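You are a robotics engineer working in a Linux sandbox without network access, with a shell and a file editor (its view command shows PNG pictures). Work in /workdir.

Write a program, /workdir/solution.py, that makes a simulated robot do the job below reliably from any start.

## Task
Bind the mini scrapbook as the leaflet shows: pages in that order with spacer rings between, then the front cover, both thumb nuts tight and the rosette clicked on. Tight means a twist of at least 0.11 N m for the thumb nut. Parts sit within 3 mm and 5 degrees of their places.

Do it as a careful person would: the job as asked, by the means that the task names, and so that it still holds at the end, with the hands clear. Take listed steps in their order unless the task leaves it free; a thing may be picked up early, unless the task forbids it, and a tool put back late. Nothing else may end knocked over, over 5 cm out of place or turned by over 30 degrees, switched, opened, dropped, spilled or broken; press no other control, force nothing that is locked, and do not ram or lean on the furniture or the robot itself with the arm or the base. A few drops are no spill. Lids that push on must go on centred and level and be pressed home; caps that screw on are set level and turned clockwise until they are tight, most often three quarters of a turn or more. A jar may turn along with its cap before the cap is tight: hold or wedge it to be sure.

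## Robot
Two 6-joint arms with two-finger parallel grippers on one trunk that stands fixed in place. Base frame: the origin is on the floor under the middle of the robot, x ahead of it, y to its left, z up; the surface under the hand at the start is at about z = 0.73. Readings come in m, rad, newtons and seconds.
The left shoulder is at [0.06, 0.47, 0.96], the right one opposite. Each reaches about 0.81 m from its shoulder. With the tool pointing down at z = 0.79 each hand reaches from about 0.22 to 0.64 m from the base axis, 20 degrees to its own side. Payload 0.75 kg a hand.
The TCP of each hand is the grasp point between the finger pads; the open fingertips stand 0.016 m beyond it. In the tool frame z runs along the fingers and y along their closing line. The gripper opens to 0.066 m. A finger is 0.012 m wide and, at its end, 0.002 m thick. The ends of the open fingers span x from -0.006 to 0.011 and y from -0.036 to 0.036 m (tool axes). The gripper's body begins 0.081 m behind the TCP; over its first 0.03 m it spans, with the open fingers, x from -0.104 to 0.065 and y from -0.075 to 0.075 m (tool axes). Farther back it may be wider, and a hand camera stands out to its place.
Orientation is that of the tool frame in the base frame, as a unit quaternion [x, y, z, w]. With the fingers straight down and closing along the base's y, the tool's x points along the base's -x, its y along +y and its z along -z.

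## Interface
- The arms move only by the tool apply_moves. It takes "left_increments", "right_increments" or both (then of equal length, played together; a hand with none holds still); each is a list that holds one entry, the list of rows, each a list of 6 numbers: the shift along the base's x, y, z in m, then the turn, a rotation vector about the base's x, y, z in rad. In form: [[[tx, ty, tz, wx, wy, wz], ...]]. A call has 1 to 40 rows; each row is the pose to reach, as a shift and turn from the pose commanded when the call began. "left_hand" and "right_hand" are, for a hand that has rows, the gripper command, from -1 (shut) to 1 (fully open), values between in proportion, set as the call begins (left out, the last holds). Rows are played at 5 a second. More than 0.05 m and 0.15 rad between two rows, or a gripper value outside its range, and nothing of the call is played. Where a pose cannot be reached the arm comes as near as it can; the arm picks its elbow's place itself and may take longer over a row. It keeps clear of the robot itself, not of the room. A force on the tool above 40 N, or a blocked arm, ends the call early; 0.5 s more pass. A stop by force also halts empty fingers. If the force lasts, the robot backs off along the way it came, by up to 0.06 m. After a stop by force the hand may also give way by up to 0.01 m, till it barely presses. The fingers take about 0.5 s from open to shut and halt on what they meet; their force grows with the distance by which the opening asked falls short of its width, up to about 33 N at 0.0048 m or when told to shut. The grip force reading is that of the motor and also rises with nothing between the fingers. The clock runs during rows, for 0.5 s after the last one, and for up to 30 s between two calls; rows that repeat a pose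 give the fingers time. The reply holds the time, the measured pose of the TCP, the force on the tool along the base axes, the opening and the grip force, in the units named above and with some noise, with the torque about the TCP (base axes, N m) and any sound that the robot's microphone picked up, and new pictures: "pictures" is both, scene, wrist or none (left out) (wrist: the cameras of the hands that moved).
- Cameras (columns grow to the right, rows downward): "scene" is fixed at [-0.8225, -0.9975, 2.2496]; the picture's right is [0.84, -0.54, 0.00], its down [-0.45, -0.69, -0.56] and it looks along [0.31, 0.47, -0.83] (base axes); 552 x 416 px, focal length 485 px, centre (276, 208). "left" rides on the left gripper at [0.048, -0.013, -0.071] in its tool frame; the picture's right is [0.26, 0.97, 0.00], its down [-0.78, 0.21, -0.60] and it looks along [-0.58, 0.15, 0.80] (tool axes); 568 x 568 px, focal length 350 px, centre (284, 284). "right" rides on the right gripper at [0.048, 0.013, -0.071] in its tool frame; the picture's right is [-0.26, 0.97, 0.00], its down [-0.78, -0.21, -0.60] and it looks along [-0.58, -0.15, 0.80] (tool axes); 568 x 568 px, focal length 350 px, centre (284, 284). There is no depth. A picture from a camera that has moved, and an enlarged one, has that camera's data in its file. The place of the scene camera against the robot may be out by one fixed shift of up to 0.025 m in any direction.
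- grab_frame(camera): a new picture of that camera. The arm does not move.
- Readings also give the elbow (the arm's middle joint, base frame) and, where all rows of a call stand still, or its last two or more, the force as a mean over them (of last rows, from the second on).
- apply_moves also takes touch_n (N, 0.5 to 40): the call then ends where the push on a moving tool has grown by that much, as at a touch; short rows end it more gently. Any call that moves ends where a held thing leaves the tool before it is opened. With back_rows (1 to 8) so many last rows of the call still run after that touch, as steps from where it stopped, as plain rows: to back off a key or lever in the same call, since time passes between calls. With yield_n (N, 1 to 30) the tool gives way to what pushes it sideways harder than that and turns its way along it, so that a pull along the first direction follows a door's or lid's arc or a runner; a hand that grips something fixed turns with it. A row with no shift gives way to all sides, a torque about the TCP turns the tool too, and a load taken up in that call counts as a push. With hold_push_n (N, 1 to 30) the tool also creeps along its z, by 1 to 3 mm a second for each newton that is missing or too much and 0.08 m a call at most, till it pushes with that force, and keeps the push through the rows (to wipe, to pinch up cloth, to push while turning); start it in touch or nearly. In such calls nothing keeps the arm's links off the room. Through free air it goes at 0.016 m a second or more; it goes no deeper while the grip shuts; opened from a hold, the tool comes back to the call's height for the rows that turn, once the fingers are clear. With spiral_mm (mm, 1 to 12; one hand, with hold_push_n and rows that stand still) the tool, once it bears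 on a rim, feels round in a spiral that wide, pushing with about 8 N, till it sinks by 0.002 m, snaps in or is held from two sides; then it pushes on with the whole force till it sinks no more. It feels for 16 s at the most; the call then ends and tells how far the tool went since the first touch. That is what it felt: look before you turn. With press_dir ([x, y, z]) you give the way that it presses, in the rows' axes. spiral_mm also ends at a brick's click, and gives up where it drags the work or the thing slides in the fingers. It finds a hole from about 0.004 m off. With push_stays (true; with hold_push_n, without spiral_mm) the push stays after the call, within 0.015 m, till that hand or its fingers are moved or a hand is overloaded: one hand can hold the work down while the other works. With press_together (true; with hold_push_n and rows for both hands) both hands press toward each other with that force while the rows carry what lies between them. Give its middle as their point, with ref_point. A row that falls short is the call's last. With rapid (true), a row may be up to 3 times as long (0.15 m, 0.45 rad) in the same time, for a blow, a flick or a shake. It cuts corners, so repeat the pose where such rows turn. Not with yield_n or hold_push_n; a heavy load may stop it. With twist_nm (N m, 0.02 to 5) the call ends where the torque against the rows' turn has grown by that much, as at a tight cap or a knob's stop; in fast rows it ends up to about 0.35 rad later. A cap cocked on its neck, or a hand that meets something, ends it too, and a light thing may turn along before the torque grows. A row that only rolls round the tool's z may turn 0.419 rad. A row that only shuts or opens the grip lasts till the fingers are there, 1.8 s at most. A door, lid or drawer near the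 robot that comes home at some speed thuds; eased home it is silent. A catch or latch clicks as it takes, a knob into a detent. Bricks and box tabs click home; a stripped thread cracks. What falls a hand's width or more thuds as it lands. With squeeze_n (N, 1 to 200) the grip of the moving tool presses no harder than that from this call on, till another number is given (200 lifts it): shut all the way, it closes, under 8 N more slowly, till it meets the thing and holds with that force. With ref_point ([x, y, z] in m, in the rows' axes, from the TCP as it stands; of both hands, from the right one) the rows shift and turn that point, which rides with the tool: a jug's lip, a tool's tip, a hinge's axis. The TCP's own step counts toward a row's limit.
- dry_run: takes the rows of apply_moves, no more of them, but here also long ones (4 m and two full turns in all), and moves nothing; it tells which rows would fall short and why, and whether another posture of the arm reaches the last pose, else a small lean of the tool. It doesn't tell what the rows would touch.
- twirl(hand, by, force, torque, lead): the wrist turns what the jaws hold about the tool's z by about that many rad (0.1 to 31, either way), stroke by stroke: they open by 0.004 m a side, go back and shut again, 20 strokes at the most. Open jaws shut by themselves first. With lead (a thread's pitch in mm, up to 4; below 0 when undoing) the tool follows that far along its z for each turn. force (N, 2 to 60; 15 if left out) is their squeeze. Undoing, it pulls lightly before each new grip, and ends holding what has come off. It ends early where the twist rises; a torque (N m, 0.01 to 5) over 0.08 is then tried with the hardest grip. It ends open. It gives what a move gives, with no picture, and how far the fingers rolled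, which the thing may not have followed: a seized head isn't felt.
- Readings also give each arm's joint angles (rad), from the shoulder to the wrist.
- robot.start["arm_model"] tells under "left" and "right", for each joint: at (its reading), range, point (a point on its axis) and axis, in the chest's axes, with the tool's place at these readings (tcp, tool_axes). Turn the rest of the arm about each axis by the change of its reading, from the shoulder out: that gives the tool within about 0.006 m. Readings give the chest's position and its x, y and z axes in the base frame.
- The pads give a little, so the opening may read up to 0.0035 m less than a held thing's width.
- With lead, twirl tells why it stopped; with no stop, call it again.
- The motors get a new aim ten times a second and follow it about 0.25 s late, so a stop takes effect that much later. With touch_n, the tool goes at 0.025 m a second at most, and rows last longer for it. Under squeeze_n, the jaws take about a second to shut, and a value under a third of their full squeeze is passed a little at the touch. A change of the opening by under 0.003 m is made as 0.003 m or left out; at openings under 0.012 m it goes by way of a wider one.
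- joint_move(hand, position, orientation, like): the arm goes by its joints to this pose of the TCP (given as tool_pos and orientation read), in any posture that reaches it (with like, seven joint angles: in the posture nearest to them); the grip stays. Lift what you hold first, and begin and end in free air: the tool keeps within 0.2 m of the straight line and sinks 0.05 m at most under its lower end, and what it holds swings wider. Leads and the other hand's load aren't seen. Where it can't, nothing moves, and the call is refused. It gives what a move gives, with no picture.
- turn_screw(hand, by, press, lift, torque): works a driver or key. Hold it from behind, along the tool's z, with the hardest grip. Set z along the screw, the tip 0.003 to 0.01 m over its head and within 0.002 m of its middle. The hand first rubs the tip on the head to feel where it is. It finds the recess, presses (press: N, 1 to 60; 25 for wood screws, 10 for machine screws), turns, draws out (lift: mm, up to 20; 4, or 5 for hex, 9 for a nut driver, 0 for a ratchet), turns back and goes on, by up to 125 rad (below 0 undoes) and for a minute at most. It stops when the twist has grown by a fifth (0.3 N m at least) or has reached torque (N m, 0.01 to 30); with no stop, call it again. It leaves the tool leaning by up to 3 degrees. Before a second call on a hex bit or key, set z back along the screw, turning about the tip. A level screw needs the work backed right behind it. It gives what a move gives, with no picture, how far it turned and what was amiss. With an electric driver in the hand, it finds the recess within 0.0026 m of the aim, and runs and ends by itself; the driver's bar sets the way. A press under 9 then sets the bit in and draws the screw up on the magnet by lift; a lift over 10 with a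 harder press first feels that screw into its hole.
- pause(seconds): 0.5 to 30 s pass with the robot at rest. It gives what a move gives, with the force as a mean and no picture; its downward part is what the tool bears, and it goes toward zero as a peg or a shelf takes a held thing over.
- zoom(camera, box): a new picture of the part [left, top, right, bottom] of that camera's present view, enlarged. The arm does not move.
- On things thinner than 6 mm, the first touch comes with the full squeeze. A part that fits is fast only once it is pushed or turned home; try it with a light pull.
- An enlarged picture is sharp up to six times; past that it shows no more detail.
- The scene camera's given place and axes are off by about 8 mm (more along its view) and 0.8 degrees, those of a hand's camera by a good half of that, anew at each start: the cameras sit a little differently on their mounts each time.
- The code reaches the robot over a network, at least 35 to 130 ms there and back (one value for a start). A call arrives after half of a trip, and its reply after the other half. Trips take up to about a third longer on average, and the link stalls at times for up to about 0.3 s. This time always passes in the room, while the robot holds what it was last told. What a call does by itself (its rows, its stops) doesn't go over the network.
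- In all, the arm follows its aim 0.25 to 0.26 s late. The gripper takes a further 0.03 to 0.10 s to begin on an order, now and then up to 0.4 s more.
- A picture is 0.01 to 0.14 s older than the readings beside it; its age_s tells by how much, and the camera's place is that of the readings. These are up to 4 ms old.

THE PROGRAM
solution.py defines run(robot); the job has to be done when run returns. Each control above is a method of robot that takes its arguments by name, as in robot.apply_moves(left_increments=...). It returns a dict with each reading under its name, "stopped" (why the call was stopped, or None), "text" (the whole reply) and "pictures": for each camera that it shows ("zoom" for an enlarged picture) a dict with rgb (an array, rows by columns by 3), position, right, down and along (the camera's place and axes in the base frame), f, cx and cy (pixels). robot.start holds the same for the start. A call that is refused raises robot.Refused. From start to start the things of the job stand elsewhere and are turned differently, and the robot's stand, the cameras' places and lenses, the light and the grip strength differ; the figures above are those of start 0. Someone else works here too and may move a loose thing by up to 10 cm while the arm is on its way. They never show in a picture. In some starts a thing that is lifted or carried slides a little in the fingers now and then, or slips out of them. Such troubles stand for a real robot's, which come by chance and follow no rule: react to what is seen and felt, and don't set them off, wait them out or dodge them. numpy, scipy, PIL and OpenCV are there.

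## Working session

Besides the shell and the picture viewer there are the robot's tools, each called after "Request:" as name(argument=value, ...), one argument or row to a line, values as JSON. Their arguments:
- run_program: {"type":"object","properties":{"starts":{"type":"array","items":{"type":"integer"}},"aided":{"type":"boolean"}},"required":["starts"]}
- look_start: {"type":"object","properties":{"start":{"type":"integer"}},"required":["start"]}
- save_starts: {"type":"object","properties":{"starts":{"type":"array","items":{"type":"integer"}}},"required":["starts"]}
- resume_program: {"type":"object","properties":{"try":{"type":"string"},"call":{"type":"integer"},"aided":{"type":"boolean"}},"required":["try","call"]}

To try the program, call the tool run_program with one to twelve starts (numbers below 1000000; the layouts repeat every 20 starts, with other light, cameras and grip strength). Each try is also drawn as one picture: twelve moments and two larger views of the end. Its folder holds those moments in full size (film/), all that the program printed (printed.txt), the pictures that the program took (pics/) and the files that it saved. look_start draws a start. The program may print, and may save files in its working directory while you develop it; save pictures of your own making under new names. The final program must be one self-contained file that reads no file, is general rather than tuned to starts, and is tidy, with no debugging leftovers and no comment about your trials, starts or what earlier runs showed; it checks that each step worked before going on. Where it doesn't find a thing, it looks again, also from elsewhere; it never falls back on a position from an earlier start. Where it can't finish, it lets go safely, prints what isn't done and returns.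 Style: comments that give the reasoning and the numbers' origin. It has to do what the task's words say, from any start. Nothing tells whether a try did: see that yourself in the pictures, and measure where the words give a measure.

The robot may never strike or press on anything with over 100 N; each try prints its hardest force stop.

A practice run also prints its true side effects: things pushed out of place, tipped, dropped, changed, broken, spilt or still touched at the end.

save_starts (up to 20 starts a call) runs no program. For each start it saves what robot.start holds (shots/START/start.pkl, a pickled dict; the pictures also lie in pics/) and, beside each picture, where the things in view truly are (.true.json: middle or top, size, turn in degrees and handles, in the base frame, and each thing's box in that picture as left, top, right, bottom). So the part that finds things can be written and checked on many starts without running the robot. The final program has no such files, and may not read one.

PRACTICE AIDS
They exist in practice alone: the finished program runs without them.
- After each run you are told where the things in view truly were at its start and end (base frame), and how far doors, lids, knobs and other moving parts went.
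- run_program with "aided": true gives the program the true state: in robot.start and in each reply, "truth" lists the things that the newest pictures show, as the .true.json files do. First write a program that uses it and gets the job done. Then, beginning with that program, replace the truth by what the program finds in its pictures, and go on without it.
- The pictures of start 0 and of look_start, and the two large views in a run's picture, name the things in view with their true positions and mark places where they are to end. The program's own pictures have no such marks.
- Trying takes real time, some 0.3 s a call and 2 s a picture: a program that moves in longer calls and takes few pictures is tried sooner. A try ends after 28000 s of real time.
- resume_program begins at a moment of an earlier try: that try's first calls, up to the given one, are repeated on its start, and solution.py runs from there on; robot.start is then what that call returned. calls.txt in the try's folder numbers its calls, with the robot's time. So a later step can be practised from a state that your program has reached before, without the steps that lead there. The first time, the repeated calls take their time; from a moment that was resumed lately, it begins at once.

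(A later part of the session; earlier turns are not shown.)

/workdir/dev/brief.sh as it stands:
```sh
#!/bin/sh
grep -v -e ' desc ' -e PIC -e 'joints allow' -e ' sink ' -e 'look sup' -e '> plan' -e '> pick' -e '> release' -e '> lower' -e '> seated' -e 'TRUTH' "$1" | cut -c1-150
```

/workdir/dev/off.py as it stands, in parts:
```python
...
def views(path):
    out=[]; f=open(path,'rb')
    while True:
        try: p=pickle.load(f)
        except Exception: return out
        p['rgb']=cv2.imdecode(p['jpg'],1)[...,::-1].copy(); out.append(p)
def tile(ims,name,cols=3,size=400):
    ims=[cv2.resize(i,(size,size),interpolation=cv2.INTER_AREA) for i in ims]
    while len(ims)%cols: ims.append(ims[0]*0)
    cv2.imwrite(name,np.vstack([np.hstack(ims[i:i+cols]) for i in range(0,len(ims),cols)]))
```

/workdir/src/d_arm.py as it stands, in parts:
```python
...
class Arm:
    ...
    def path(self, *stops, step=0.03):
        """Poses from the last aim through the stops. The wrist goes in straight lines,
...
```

Request:
run_program(
  starts=[0,1,6,15],
  aided=true,
)

```text
start 0: the program ran to its end; ended at 726 s after 459 calls; force stops 0; side effects: none; picture: runs/027_start0/film.png
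truly, at the start (base frame, m): photo page middle [0.433, -0.22, 0.759], turned -90.0 degrees; spacer ring middle [0.333, 0.3, 0.757], turned -90.0 degrees; spacer ring middle [0.333, -0.34, 0.757], turned -90.0 degrees; photo page middle [0.533, 0.17, 0.759], turned -90.0 degrees; spacer ring middle [0.383, 0.3, 0.757], turned -90.0 degrees; spacer ring middle [0.383, -0.34, 0.757], turned -90.0 degrees; photo page middle [0.333, -0.22, 0.759], turned -90.0 degrees; spacer ring middle [0.433, -0.34, 0.757], turned -90.0 degrees; photo page middle [0.333, 0.17, 0.759], turned -90.0 degrees; spacer ring middle [0.483, -0.34, 0.757], turned -90.0 degrees; photo page middle [0.533, -0.22, 0.759], turned -90.0 degrees; spacer ring middle [0.533, -0.34, 0.757], turned -90.0 degrees; front cover middle [0.433, 0.17, 0.758], turned -90.0 degrees; thumb nut middle [0.358, 0.045, 0.753], turned 90.0 degrees; thumb nut middle [0.34, -0.013, 0.753], turned 114.0 degrees; snap rosette middle [0.358, -0.082, 0.757], turned 90.0 degrees
truly, at the end (base frame, m): photo page middle [0.433, -0.22, 0.759], turned -90.0 degrees; spacer ring middle [0.333, -0.34, 0.757], turned -90.0 degrees; photo page middle [0.533, 0.17, 0.759], turned -90.0 degrees; spacer ring middle [0.383, -0.34, 0.757], turned -90.0 degrees; photo page middle [0.333, -0.22, 0.759], turned -90.0 degrees; spacer ring middle [0.433, -0.34, 0.757], turned -90.0 degrees; photo page middle [0.333, 0.17, 0.759], turned -90.0 degrees; spacer ring middle [0.483, -0.34, 0.757], turned -90.0 degrees; photo page middle [0.533, -0.22, 0.759], turned -90.0 degrees; spacer ring middle [0.533, -0.34, 0.757], turned -90.0 degrees; front cover middle [0.478, -0.025, 0.754], turned -91.0 degrees; thumb nut middle [0.46,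 0.031, 0.804], turned 100.0 degrees; thumb nut middle [0.498, 0.031, 0.804], turned 121.0 degrees; snap rosette middle [0.462, -0.127, 0.757], turned -111.0 degrees; binding board middle [0.433, -0.02, 0.744], turned -90.0 degrees; back cover middle [0.478, -0.025, 0.778], turned -91.0 degrees

start 1: the program ran to its end; ended at 579 s after 444 calls; force stops 1, the hardest at 53 N; side effects: none; picture: runs/027_start1/film.png
truly, at the start (base frame, m): photo page middle [0.383, -0.27, 0.759], turned -90.0 degrees; spacer ring middle [0.283, -0.39, 0.757], turned -90.0 degrees; photo page middle [0.483, 0.12, 0.759], turned -90.0 degrees; spacer ring middle [0.333, -0.39, 0.757], turned -90.0 degrees; photo page middle [0.283, -0.27, 0.759], turned -90.0 degrees; spacer ring middle [0.383, 0.25, 0.757], turned -90.0 degrees; spacer ring middle [0.383, -0.39, 0.757], turned -90.0 degrees; photo page middle [0.283, 0.12, 0.759], turned -90.0 degrees; spacer ring middle [0.433, 0.25, 0.757], turned -90.0 degrees; spacer ring middle [0.433, -0.39, 0.757], turned -90.0 degrees; photo page middle [0.483, -0.27, 0.759], turned -90.0 degrees; spacer ring middle [0.483, -0.39, 0.757], turned -90.0 degrees; front cover middle [0.383, 0.12, 0.758], turned -90.0 degrees; thumb nut middle [0.308, -0.005, 0.753], turned 90.0 degrees; snap rosette middle [0.29, -0.14, 0.757], turned -81.0 degrees; back cover middle [0.428, -0.075, 0.778], turned -90.0 degrees
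truly, at the end (base frame, m): photo page middle [0.383, -0.269, 0.759], turned -90.0 degrees; spacer ring middle [0.283, -0.39, 0.757], turned -90.0 degrees; photo page middle [0.483, 0.121, 0.759], turned -90.0 degrees; spacer ring middle [0.333, -0.39, 0.757], turned -90.0 degrees; photo page middle [0.283, -0.269, 0.759], turned -90.0 degrees; spacer ring middle [0.383, -0.39, 0.757], turned -90.0 degrees; photo page middle [0.283, 0.121, 0.759], turned -90.0 degrees; spacer ring middle [0.433, -0.39, 0.757], turned -90.0 degrees; photo page middle [0.483, -0.269, 0.759], turned -90.0 degrees; spacer ring middle [0.483, 0.25, 0.757], turned -90.0 degrees; spacer ring middle [0.483, -0.39, 0.757], turned -90.0 degrees; front cover middle [0.451, 0.003, 0.765], turned 92.0 degrees; thumb nut middle [0.434, -0.062, 0.808], turned -33.0 degrees; snap rosette middle [0.445, -0.037, 0.767], turned -9.0 degrees; binding board middle [0.383, -0.07, 0.744], turned -90.0 degrees; pink baby t-shirt middle [0.61, -0.616, 0.752], its own corners (two of the hem, then the upper outer ends) [[0.657, -0.643, 0.732], [0.597, -0.673, 0.732], [0.562, -0.645, 0.731], [0.688, -0.549, 0.731]], the middle of its top edge [0.581, -0.623, 0.76], 28% lying open
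etattr(x,'name',getattr(x,'side','')) for x in a]); r=f(self,*a,**k)
                                                                          ~^^^^^^^^^^^^^
  File "solution.py", line 1528, in mount
    arm = self.pick(part)
  File "solution.py", line 1690, in g
    log('>',name,*[getattr(x,'name',getattr(x,'side','')) for x in a]); r=f(self,*a,**k)
                                                                          ~^^^^^^^^^^^^^
  File "solution.py", line 1362, in pick
    raise Unfinished(f"the {part.name} could not be picked up")
sol.Unfinished: the thumb nut could not be picked up

start 6: the program ran to its end; ended at 910 s after 569 calls; force stops 0; side effects: none; picture: runs/027_start6/film.png
truly, at the start (base frame, m): photo page middle [0.483, -0.27, 0.759], turned -90.0 degrees; spacer ring middle [0.383, 0.25, 0.757], turned -90.0 degrees; spacer ring middle [0.383, -0.39, 0.757], turned -90.0 degrees; photo page middle [0.583, 0.12, 0.759], turned -90.0 degrees; spacer ring middle [0.433, -0.39, 0.757], turned -90.0 degrees; photo page middle [0.383, -0.27, 0.759], turned -90.0 degrees; spacer ring middle [0.483, -0.39, 0.757], turned -90.0 degrees; photo page middle [0.383, 0.12, 0.759], turned -90.0 degrees; spacer ring middle [0.533, 0.25, 0.757], turned -90.0 degrees; spacer ring middle [0.533, -0.39, 0.757], turned -90.0 degrees; photo page middle [0.583, -0.27, 0.759], turned -90.0 degrees; spacer ring middle [0.583, 0.25, 0.757], turned -90.0 degrees; spacer ring middle [0.583, -0.39, 0.757], turned -90.0 degrees; front cover middle [0.483, 0.12, 0.758], turned -90.0 degrees; thumb nut middle [0.391, 0.008, 0.753], turned 1.0 degrees; thumb nut middle [0.408, -0.065, 0.753], turned 90.0 degrees
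truly, at the end (base frame, m): photo page middle [0.483, -0.269, 0.759], turned -90.0 degrees; spacer ring middle [0.383, -0.39, 0.757], turned -90.0 degrees; photo page middle [0.583, 0.121, 0.759], turned -90.0 degrees; spacer ring middle [0.433, -0.39, 0.757], turned -90.0 degrees; photo page middle [0.383, -0.269, 0.759], turned -90.0 degrees; spacer ring middle [0.483, -0.39, 0.757], turned -90.0 degrees; photo page middle [0.383, 0.121, 0.759], turned -90.0 degrees; spacer ring middle [0.533, -0.39, 0.757], turned -90.0 degrees; photo page middle [0.583, -0.269, 0.759], turned -90.0 degrees; spacer ring middle [0.583, -0.39, 0.757], turned -90.0 degrees; front cover middle [0.528, -0.075, 0.754], turned -91.0 degrees; thumb nut middle [0.51, -0.019, 0.804], turned -6.0 degrees; thumb nut middle [0.548, -0.019, 0.804], turned 88.0 degrees; snap rosette middle [0.516, -0.122, 0.764], turned 59.0 degrees; binding board middle [0.483, -0.07, 0.744], turned -90.0 degrees; back cover middle [0.528, -0.075, 0.778], turned -91.0 degrees

start 15: the program ran to its end; ended at 1092 s after 689 calls; force stops 0; side effects: none; picture: runs/027_start15/film.png
truly, at the start (base frame, m): photo page middle [0.483, -0.219, 0.759], turned -90.0 degrees; spacer ring middle [0.383, 0.3, 0.757], turned -90.0 degrees; spacer ring middle [0.383, -0.34, 0.757], turned -90.0 degrees; photo page middle [0.583, 0.171, 0.759], turned -90.0 degrees; spacer ring middle [0.433, 0.3, 0.757], turned -90.0 degrees; spacer ring middle [0.433, -0.34, 0.757], turned -90.0 degrees; photo page middle [0.383, -0.219, 0.759], turned -90.0 degrees; spacer ring middle [0.483, -0.34, 0.757], turned -90.0 degrees; photo page middle [0.383, 0.171, 0.759], turned -90.0 degrees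; spacer ring middle [0.533, -0.34, 0.757], turned -90.0 degrees; photo page middle [0.583, -0.219, 0.759], turned -90.0 degrees; spacer ring middle [0.583, -0.34, 0.757], turned -90.0 degrees; front cover middle [0.483, 0.17, 0.758], turned -90.0 degrees; thumb nut middle [0.408, 0.045, 0.753], turned 90.0 degrees; thumb nut middle [0.408, -0.015, 0.753], turned 90.0 degrees; snap rosette middle [0.392, -0.086, 0.757], turned -152.0 degrees
truly, at the end (base frame, m): photo page middle [0.483, -0.219, 0.759], turned -90.0 degrees; spacer ring middle [0.383, -0.34, 0.757], turned -90.0 degrees; photo page middle [0.583, 0.171, 0.759], turned -90.0 degrees; spacer ring middle [0.433, -0.34, 0.757], turned -90.0 degrees; photo page middle [0.383, -0.219, 0.759], turned -90.0 degrees; spacer ring middle [0.483, -0.34, 0.757], turned -90.0 degrees; photo page middle [0.383, 0.171, 0.759], turned -90.0 degrees; spacer ring middle [0.533, -0.34, 0.757], turned -90.0 degrees; photo page middle [0.583, -0.219, 0.759], turned -90.0 degrees; spacer ring middle [0.583, -0.34, 0.757], turned -90.0 degrees; front cover middle [0.528, -0.025, 0.754], turned -89.0 degrees; thumb nut middle [0.509, 0.031, 0.804], turned 91.0 degrees; thumb nut middle [0.547, 0.031, 0.804], turned 97.0 degrees; binding board middle [0.483, -0.02, 0.744], turned -90.0 degrees; back cover middle [0.529, -0.025, 0.778], turned -90.0 degrees
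```

```bash
cd /workdir; for s in 0 1 6 15; do echo == $s; dev/brief.sh runs/027_start$s/log.txt | awk '/search rosette/{f=1} /> screw/{exit} f' | cut -c1-60 >/dev/null; grep -v -e ' desc ' -e PIC -e 'look sup' -e '> plan' runs/027_start$s/log.txt | awk '/search rosette/{f=1} /> screw/{exit} f' | cut -c1-210 | head -75; done
```

```text
== 0
  91.6 > search rosette
  97.4    r see rosette 1.00 [-0.4  0.7  0. ] 0.0 
  97.4   plan right lean 6 at [-75.1 -62.1   0. ] yaw 52
  99.7    r see rosette 1.00 [-0.4 -0.1 -0. ] 0.0 
 105.8   width 0.0 -> 16.8 force 33.0
 105.8 TRUTH rosette(357,-82,757|90|0)
 105.8    r see rosette 0.70 [ 0.2  7.2 -0. ] 10.8 
 107.6 > thread right
 110.0 TRUTH rosette(482,-77,791|88|11)
 110.0    r see rosette 0.70 [ 1.5 -4.8 -1.6] 9.8 
 110.0    r see front cover 0.30 [ 0.5  2.1 -0.3] 0.3 
 112.1 TRUTH rosette(480,-78,793|88|6)
 112.1    r see rosette 0.75 [2.5 4.  1.5] 14.2 
 112.1    r see front cover 0.30 [0.2 1.9 0.4] 0.1 
 114.4 TRUTH rosette(480,-81,793|90|10)
 114.4    r see rosette 0.77 [-2.5 -4.6  0.8] 17.1 
 114.4    r see front cover 0.50 [0.1 1.4 0.3] 0.1 
 114.4 < thread False
 116.0 press 6 [ 45.5 -61.5  31.8] F [-2.4 -3.8  2. ] e [ 0 -9  0  3  0 -1] tau [-0.72, -0.64, 0.38, -0.29, 0.7, -0.01] w 16.8 [([478, -25, 754], 0), ([479, -82, 789], 10), ([478, -25, 778], 0)]
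 117.0 press 9 [ 44.1 -62.9  27.3] F [-2.  -2.7  2.8] e [ -1 -10   1   6   0  -1] tau [-0.41, -1.17, -0.03, -0.17, 0.58, 0.0] w 24.0 [([478, -25, 754], 0), ([478, -83, 785], 10), ([478, -25, 778], 0)]
 118.0 press 12 [ 41.2 -63.5  21.9] F [-6.3 -6.4  2.6] e [  0 -10  -2  -1   3   0] tau [-0.36, -0.31, 1.33, -0.15, 1.47, 0.01] w 26.8 [([478, -25, 754], 0), ([475, -84, 779], 11), ([478, -25, 778], 0)]
 119.0 press 15 [ 39.8 -65.   17.6] F [-0.8 -1.3  2.1] e [  0 -12   3   1  -1   2] tau [-0.24, -1.08, -0.33, -0.17, 0.18, -0.0] w 26.8 [([478, -25, 754], 0), ([474, -85, 775], 11), ([478, -25, 778], 0)]
 120.0 press 18 [ 37.5 -67.3  11.5] F [-3.7 -3.   2.3] e [  0 -16   4   2  -4   1] tau [0.09, -0.49, 0.62, 0.04, 0.93, 0.02] w 26.8 [([478, -25, 754], 0), ([472, -87, 769], 12), ([478, -25, 778], 0)]
 121.0 press 21 [ 35.8 -69.1   8.4] F [3.9 3.2 3.1] e [-1 -9 -3  5  0  1] tau [-0.15, -2.33, -1.9, -0.16, -0.6, 0.03] w 26.8 [([478, -25, 754], 0), ([470, -89, 766], 12), ([478, -25, 778], 0)]
 122.0 press 24 [ 35.8 -69.    8.2] F [11.6 11.7 10.3] e [ 0 -1 -5  6  5  0] tau [0.62, -8.51, -7.07, -0.17, -2.77, 0.03] w 26.8 [([478, -25, 754], 0), ([470, -89, 765], 12), ([478, -25, 778], 0)]
 123.0 press 27 [ 35.8 -69.    8.3] F [ 5.7  5.7 11.1] e [0 5 0 7 4 2] tau [0.27, -7.49, -5.03, -0.39, -1.17, 0.03] w 26.8 [([478, -25, 754], 0), ([470, -89, 765], 12), ([478, -25, 778], 0)]
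 124.0 press 30 [ 35.8 -69.    8.3] F [-8.4 -9.8  9.4] e [ 0  8  9  8 -1  1] tau [-0.96, -3.36, 0.58, -0.5, 2.28, -0.05] w 26.8 [([478, -25, 754], 0), ([470, -89, 765], 12), ([478, -25, 778], 0)]
 124.9 press 33 [ 35.7 -69.    8.3] F [-6.4 -8.1 12.8] e [ 1 16  9  8  1  4] tau [-0.98, -5.81, -1.13, -0.68, 1.77, -0.03] w 26.8 [([478, -25, 754], 0), ([470, -89, 765], 12), ([478, -25, 778], 0)]
 126.3 clicked False
 126.3 TRUTH rosette(469,-89,766|91|12)
 126.3    r see rosette 1.00 [-0.2 -1.7  0.6] 24.9 
 126.3    r see front cover 0.22 [ 1.3  0.4 -0.2] 0.2 
 126.3 > release right
 127.6   width 30.5 -> 30.8 force 0.0
 127.6 > seated right rosette
 130.4 TRUTH rosette(468,-89,765|90|18)
 130.4    r see rosette 0.87 [-11.1  -2.7 -20. ] 34.9 
 130.4    r see back cover 0.00 [-0. -0.  0.] 0.0 
 130.4 < seated False
== 1
  93.9 > search rosette
  99.8    r see rosette 1.00 [-0.5  0.3 -0. ] 0.0 
  99.8   plan right lean 6 at [-92.3 -69.6  -0. ] yaw 99
 103.3    r see rosette 0.98 [ 0.3  0.3 -0. ] 0.0 
 110.2   width 0.0 -> 17.5 force 25.0
 110.2 TRUTH rosette(291,-140,757|-81|1)
 110.2    r see rosette 0.69 [-0.7 -0.5 -0.1] 9.2 
 112.0 > thread right
 115.2 TRUTH rosette(427,-121,794|-129|10)
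 115.2    r see rosette 0.75 [ 0.6  2.3 -0.3] 7.7 
 115.2    r see front cover 0.66 [ 1.1  0.2 -0.5] 0.9 
 117.3 TRUTH rosette(428,-125,790|-130|3)
 117.3    r see rosette 0.77 [-0.4 -1.8  0. ] 5.0 
 117.3    r see front cover 0.31 [-0.2 -0.1  0. ] 0.8 
 119.2 TRUTH rosette(429,-122,794|-129|9)
 119.2    r see rosette 0.69 [ 0.6  1.  -0.6] 4.3 
 119.2    r see front cover 0.49 [-0.2 -0.  -0. ] 0.9 
 119.2 < thread False
 120.9 press 6 [ 44.7 -52.8  32.9] F [-1.5 -0.2  2.3] e [ 0 -5 -3  5  8 -5] tau [0.48, -1.25, -0.49, 0.06, -0.12, -0.05] w 17.5 [([428, -75, 754], 0), ([428, -125, 790], 8), ([428, -75, 778], 0)]
 121.9 press 9 [ 42.2 -54.1  29.1] F [1.1 1.2 2.6] e [ 1 -7  1 -1  4 -1] tau [-0.01, -1.67, -1.42, -0.01, -0.5, -0.03] w 17.5 [([428, -75, 754], 0), ([426, -127, 787], 8), ([428, -75, 778], 0)]
 122.9 press 12 [ 39.9 -55.5  25.5] F [-0.3  0.   1.7] e [ 1 -8  1 -8  5 12] tau [0.1, -1.06, -0.63, -0.0, -0.26, -0.04] w 25.7 [([428, -75, 754], 0), ([424, -128, 783], 7), ([428, -75, 778], 0)]
 123.9 press 15 [ 37.  -58.8  21.9] F [0.6 0.  1.2] e [ 0 -6  0 -2  2  7] tau [-0.27, -0.78, -0.6, 0.04, -0.24, 0.04] w 27.1 [([428, -75, 754], 0), ([421, -131, 779], 7), ([428, -75, 778], 0)]
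 125.0 press 18 [ 33.7 -61.9  17.5] F [-3.3 -3.7  2.8] e [ 0 -4 -6 -3  5  5] tau [-0.09, -0.79, 0.86, -0.03, 0.59, 0.03] w 27.1 [([428, -75, 754], 0), ([418, -134, 775], 6), ([428, -75, 778], 0)]
 126.0 press 21 [ 30.3 -65.2  13.1] F [-4.2 -4.6  1.8] e [ 0 -7 -3  1 -4  2] tau [-0.04, -0.02, 1.65, -0.07, 0.9, 0.01] w 27.1 [([428, -75, 754], 0), ([414, -137, 770], 6), ([428, -75, 778], 0)]
 127.0 press 24 [ 29.2 -66.3  10.5] F [-3.  -0.3  2.5] e [ 0 -7  0  0 -2  1] tau [0.89, -1.07, -0.02, 0.34, 0.17, 0.05] w 27.1 [([428, -75, 754], 0), ([413, -138, 768], 6), ([428, -75, 778], 0)]
 128.0 press 27 [ 28.  -67.3   8.7] F [0.5 1.2 7.2] e [ 0 -3  0 -4  3  2] tau [0.21, -3.61, -2.2, 0.2, -0.27, 0.01] w 27.1 [([428, -75, 754], 0), ([412, -139, 766], 6), ([428, -75, 778], 0)]
 129.0 press 30 [ 27.9 -67.4   8.7] F [-0.6 -0.3  7.5] e [ 0  2  4 -5  6  2] tau [0.03, -3.81, -1.96, 0.24, -0.32, 0.05] w 27.1 [([428, -75, 754], 0), ([412, -139, 766], 6), ([428, -75, 778], 0)]
 130.1 press 33 [ 27.8 -67.5   8.6] F [ 3.3  2.5 11.2] e [-1  7  8 -4  8 -1] tau [-0.44, -6.33, -4.58, 0.28, -1.19, 0.05] w 27.1 [([428, -75, 754], 0), ([412, -139, 766], 5), ([428, -75, 778], 0)]
 131.5 clicked False
 131.5 TRUTH rosette(412,-139,766|-129|5)
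 131.5    r see rosette 0.91 [-0.5 -0.6  2.2] 8.5 
 131.5    r see front cover 0.18 [-1.9  1.5 -0.4] 0.9 
 131.5 > release right
 132.8   width 30.5 -> 30.4 force 0.1
 132.8 > seated right rosette
 135.6 TRUTH rosette(413,-137,765|-128|15)
 135.6    r see rosette 0.42 [-13.7   2.5  23.3] 21.0 
 135.6    r see back cover 0.00 [-0. -0.  0.] 0.0 
 135.6 < seated None
== 6
  92.2 > search rosette
  98.2    r see rosette 0.96 [-1.3 -1.1  0. ] 0.0 
  98.2   plan right lean 7 at [-76.  -62.4   0. ] yaw 44
 100.0 TRUTH rosette(383,-161,757|91|2)
 100.0    r see rosette 0.30 [-23.1   4.4   0. ] 0.0 
 100.0 > search rosette
 102.3 TRUTH rosette(368,-180,757|91|0)
 102.3    r see rosette 0.85 [-1.7 -0.3  0. ] 0.0 
 102.3   plan right lean 7 at [-116.3 -110.     0. ] yaw 72
 104.8    r see rosette 1.00 [ 0.4 -0.3  0. ] 0.0 
 111.0   plan right lean 7 at [-115.9 -109.8    0. ] yaw 72
 112.6    r see rosette 1.00 [ 0.4 -0.4  0. ] 0.0 
 119.2   width 0.0 -> 17.0 force 33.1
 119.2    r see rosette 0.74 [-0.7 -7.5 -1.3] 20.4 
 120.9 > thread right
 123.7 TRUTH rosette(521,-117,790|60|20)
 123.7    r see rosette 0.69 [ 0.8 10.3 -2.1] 7.4 
 123.7    r see front cover 0.80 [ 1.1  1.2 -0.2] 0.6 
 125.8 TRUTH rosette(527,-123,791|60|13)
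 125.8    r see rosette 0.69 [0.3 2.4 1.1] 3.4 
 125.8    r see front cover 0.53 [-0.   0.  -0.1] 0.7 
 127.7 TRUTH rosette(528,-126,790|60|10)
 127.7    r see rosette 0.62 [ 0.  -0.7 -0.3] 2.1 
 127.7    r see front cover 0.53 [-0.3  0.4 -0.2] 0.6 
 136.5    r sink 0.0 [ 0.3 -0.1  4.3] 0.0 [2.2 4.1 4.6]
 137.3    r sink 3.1 [0.8 0.3 4.2] -0.1 [-7.3 -6.   6.1]
 138.1    r sink 5.7 [2.  1.  3.9] 0.1 [-0.1  1.2  9.3]
 138.1 < thread False
 138.1 TRUTH cover(528,-75,754|-89|0) rosette(532,-125,767|60|10)
 139.1 press 6 [ 47.4 -52.2  10.9] F [12.3 10.2  8.8] e [ 0 -3  1  5  7 -1] tau [-0.84, -7.82, -7.26, -0.73, -3.03, 0.04] w 26.6 [([528, -75, 754], 0), ([532, -124, 767], 10), ([528, -75, 778], 0)]
 140.1 press 9 [ 46.8 -52.3  10.9] F [1.2 0.4 9.6] e [0 4 3 5 9 2] tau [-0.29, -6.1, -3.54, -0.46, -0.7, -0.0] w 26.6 [([528, -75, 754], 0), ([532, -125, 767], 10), ([528, -75, 778], 0)]
 141.1 press 12 [ 46.  -52.5  10.8] F [ 1.7  1.3 11.7] e [-1 13  2  8 13 -6] tau [-0.12, -7.58, -4.55, -0.48, -1.02, 0.02] w 26.6 [([528, -75, 754], 0), ([531, -125, 767], 10), ([528, -75, 778], 0)]
 142.0 press 15 [ 45.1 -52.8  10.7] F [12.2 11.4 14.7] e [-1 19  6  8 11 -3] tau [-0.3, -11.47, -9.38, -0.79, -3.4, 0.04] w 26.6 [([528, -75, 754], 0), ([530, -125, 767], 10), ([528, -75, 778], 0)]
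 143.0 press 18 [ 44.  -52.7  10.7] F [ 8.1  7.5 17.9] e [-2 28  4 11 16 -5] tau [-0.13, -12.55, -8.89, -0.82, -2.64, -0.05] w 26.6 [([528, -75, 754], 0), ([529, -125, 767], 10), ([528, -75, 778], 0)]
 144.0 press 21 [ 42.7 -52.4  10.4] F [ 8.6  7.7 16.6] e [-4 33 10 12 13 -8] tau [-0.31, -11.95, -8.71, -0.88, -2.76, 0.01] w 26.6 [([528, -75, 754], 1), ([528, -125, 767], 10), ([528, -75, 778], 0)]
 145.0 press 24 [ 39.4 -51.7   9.8] F [ 1.5  2.7 20. ] e [-6 40 11  6  9  0] tau [0.49, -12.48, -7.25, -0.57, -1.3, 0.04] w 26.6 [([528, -75, 754], 1), ([524, -124, 766], 9), ([528, -75, 778], 0)]
 145.9 press 27 [ 35.5 -50.    8.9] F [-2.3  2.6 26.3] e [-11  45  16   2   2   0] tau [2.01, -15.47, -8.16, -0.29, -0.79, 0.0] w 26.6 [([528, -75, 754], 1), ([520, -122, 765], 9), ([528, -75, 778], 0)]
 146.9 press 30 [ 35.3 -50.1   8.6] F [ 0.6  3.2 26.7] e [-12  50  21   9   2  -5] tau [1.11, -16.18, -9.04, -0.59, -1.28, -0.03] w 26.6 [([528, -76, 754], 1), ([520, -122, 765], 11), ([528, -75, 778], 0)]
 147.9 press 33 [ 33.7 -51.    7.1] F [-0.3  4.1 32. ] e [-13  59  13  11  11  -5] tau [1.88, -19.18, -10.59, -0.52, -1.38, -0.06] w 26.6 [([529, -75, 754], 0), ([519, -123, 764], 18), ([528, -75, 778], 0)]
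 149.3 clicked False
 149.3 TRUTH cover(529,-75,754|-90|0) rosette(519,-123,764|61|18) cover(528,-75,778|-89|0)
 149.3    r see rosette 1.00 [ 0.3 -3.1  2.6] 13.7 
 149.3    r see front cover 0.44 [-0.7 -0.3  0.3] 0.5 
 149.3 > release right
 150.4   width 30.5 -> 30.7 force 0.0
 150.4 > seated right rosette
 153.2 TRUTH rosette(519,-122,765|61|18)
 153.2    r see rosette 0.85 [-0.1  6.1 -8.5] 19.2 
 153.2    r see back cover 0.81 [ 0.   0.7 -0. ] 0.0 
 153.2 < seated False
== 15
 106.9 > search rosette
 112.8    r see rosette 1.00 [-0.1 -0.6  0. ] 0.0 
 112.8   plan right lean 15 at [-90.5 -66.2   0. ] yaw 50
 115.2    r see rosette 0.98 [-0.3  0.1  0. ] 0.0 
 121.0   width 0.0 -> 16.7 force 33.3
 121.0 TRUTH rosette(393,-86,757|-152|0)
 121.0    r see rosette 0.56 [-3.  -4.  -0.2] 13.4 
 122.6 > thread right
 125.0 TRUTH rosette(528,-74,796|-155|1)
 125.0    r see rosette 0.51 [-0.2  2.1 -1.4] 0.9 
 125.0    r see front cover 0.47 [ 1.2  1.8 -0.4] 0.7 
 130.6    r sink 0.0 [-0.  -0.4  4.7] -0.2 [2.7 2.9 2.5]
 131.4    r sink 1.5 [ 0.3 -0.2  2.6] -0.2 [2.5 1.5 4.3]
 132.2    r sink 2.7 [0.7 0.  2.1] -0.3 [2.6 1.1 5.6]
 132.9    r sink 4.0 [0.7 0.2 2.1] -0.3 [-4.1 -2.4  6.9]
 133.7    r sink 4.5 [0.6 0.1 1.4] -0.3 [-4.  -2.   3.3]
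 134.5    r sink 3.9 [ 0.6  0.5 -0.3] -0.4 [-5.8 -5.4  7.8]
 136.1 < thread False
 136.1 TRUTH rosette(527,-74,795|-155|0)
 137.1 press 6 [ 41.5 -57.   33.6] F [1.8 0.  1.7] e [ 0 -4 -7  4  6 -2] tau [-0.71, -1.54, -1.25, -0.13, -0.64, 0.0] w 26.8 [([528, -25, 754], 0), ([524, -77, 790], 1), ([528, -25, 778], 0)]
 138.1 press 9 [ 38.5 -58.6  28.2] F [-0.5 -0.2  2.3] e [ 0 -5 -5  0  4  2] tau [0.11, -1.56, -0.86, 0.03, -0.25, -0.01] w 26.8 [([528, -25, 754], 0), ([522, -78, 785], 1), ([528, -25, 778], 0)]
 139.1 press 12 [ 36.  -61.4  22.2] F [1.2 1.2 2.5] e [ 0 -4 -9  2  9  1] tau [0.09, -1.92, -1.44, 0.1, -0.57, 0.0] w 26.8 [([528, -25, 754], 0), ([519, -81, 779], 2), ([528, -25, 778], 0)]
 140.0 press 15 [ 32.  -65.6  14.3] F [-8.1 -8.4  2.3] e [  0  -6 -11   5   5   1] tau [-0.64, 0.37, 2.47, -0.15, 1.93, -0.02] w 26.8 [([528, -25, 754], 0), ([515, -85, 771], 4), ([528, -25, 778], 0)]
 141.0 press 18 [ 29.9 -66.9  10.2] F [-4.9 -4.5  2.2] e [ 0 -7 -6  2  3  4] tau [-0.1, -0.42, 1.02, -0.01, 0.95, -0.03] w 26.8 [([528, -25, 754], 0), ([513, -86, 767], 4), ([528, -25, 778], 0)]
 142.0 press 21 [ 28.9 -67.7   9. ] F [-9.3 -9.2  4.3] e [ 0 -3  0  1  2  4] tau [-0.56, -0.6, 2.22, -0.1, 2.06, 0.02] w 26.8 [([528, -25, 754], 0), ([512, -87, 766], 5), ([528, -25, 778], 0)]
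 142.9 press 24 [ 28.8 -67.9   9. ] F [5.6 5.8 9.9] e [1 2 7 0 3 7] tau [0.41, -7.14, -5.36, 0.14, -1.74, 0.03] w 26.8 [([528, -25, 754], 0), ([512, -87, 766], 5), ([528, -25, 778], 0)]
 143.9 press 27 [ 28.8 -68.1   8.9] F [11.2 10.1 12.1] e [ 0 10  9  3  9  0] tau [0.2, -9.89, -8.37, 0.21, -3.39, 0.04] w 26.8 [([528, -25, 754], 0), ([512, -87, 766], 5), ([528, -25, 778], 0)]
 144.9 press 30 [ 28.2 -68.2   9.2] F [ 6.4  6.6 12.1] e [ 0 19  8  0 17  6] tau [0.48, -9.36, -7.12, 0.28, -2.75, 0.03] w 26.8 [([528, -25, 754], 0), ([512, -87, 766], 5), ([528, -25, 778], 0)]
 145.9 press 33 [ 28.  -68.4   9.2] F [11.5 10.5 15.8] e [ 0 27 10  0 22  6] tau [0.32, -12.61, -10.14, 0.14, -4.05, -0.04] w 26.8 [([528, -25, 754], 0), ([511, -88, 766], 5), ([528, -25, 778], 0)]
 147.2 clicked False
 147.2 TRUTH rosette(511,-88,766|-154|5)
 147.2    r see rosette 0.89 [-1.2  2.   2.6] 14.7 
 147.2    r see front cover 0.00 [-0.  0.  0.] 0.3 
 147.2 > release right
 148.3   width 30.5 -> 30.8 force 0.1
 148.3 > seated right rosette
 151.1 TRUTH rosette(513,-88,765|-152|16)
 151.1    r see rosette 0.38 [-16.9   5.8  34.1] 20.3 
 151.1    r see back cover 0.00 [-0. -0.  0.] 0.0 
 151.1 < seated None
```

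```bash
cd /workdir && grep -n -e PIC -e 'see rosette' -e width -e 'press 6' runs/027_start0/log.txt | awk '/rosette/{f=1} f' | head -24; cat > dev/t21.py <<'EOF'
import sys; sys.path.insert(0,'/workdir/dev')
from off import *
ims=[]
for s,t0,t1 in ((0,99,131),(15,115,148)):
    P=[p for p in views('/workdir/runs/027_start%d/views.pkl'%s) if t0<=p['t']<=t1]
    print([(round(p['t']),round(p['width']*1e3,1)) for p in P])
    for p in (P[0],P[1],P[2],P[-2] if s==0 else P[-1]): ims.append(p['rgb'][...,::-1].copy())
tile(ims,'/workdir/dev/a.png',4,480)
EOF
python3 dev/t21.py
```

```text
105:  97.4    r see rosette 1.00 [-0.4  0.7  0. ] 0.0 
108:  99.7 PIC 27
109:  99.7    r see rosette 1.00 [-0.4 -0.1 -0. ] 0.0 
115: 105.8   width 0.0 -> 16.8 force 33.0
117: 105.8 PIC 28
118: 105.8    r see rosette 0.70 [ 0.2  7.2 -0. ] 10.8 
121: 110.0 PIC 29
122: 110.0    r see rosette 0.70 [ 1.5 -4.8 -1.6] 9.8 
125: 112.1 PIC 30
126: 112.1    r see rosette 0.75 [2.5 4.  1.5] 14.2 
129: 114.4 PIC 31
130: 114.4    r see rosette 0.77 [-2.5 -4.6  0.8] 17.1 
133: 116.0 press 6 [ 45.5 -61.5  31.8] F [-2.4 -3.8  2. ] e [ 0 -9  0  3  0 -1] tau [-0.72, -0.64, 0.38, -0.29, 0.7, -0.01] w 16.8 [([478, -25, 754], 0), ([479, -82, 789], 10), ([478, -25, 778], 0)]
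145: 126.3 PIC 32
146: 126.3    r see rosette 1.00 [-0.2 -1.7  0.6] 24.9 
149: 127.6   width 30.5 -> 30.8 force 0.0
152: 130.4 PIC 33
153: 130.4    r see rosette 0.87 [-11.1  -2.7 -20. ] 34.9 
160: 132.4 PIC 34
161: 132.4 PIC 35
165: 138.5 PIC 36
175: 147.1   width 0.0 -> 16.8 force 32.6
177: 147.1 PIC 37
181: 151.0 PIC 38
[(100, 40.0), (106, 16.8), (110, 16.8), (112, 16.8), (114, 16.8), (126, 26.8), (130, 30.8)]
[(115, 40.0), (121, 16.7), (125, 16.7), (147, 26.8)]
```

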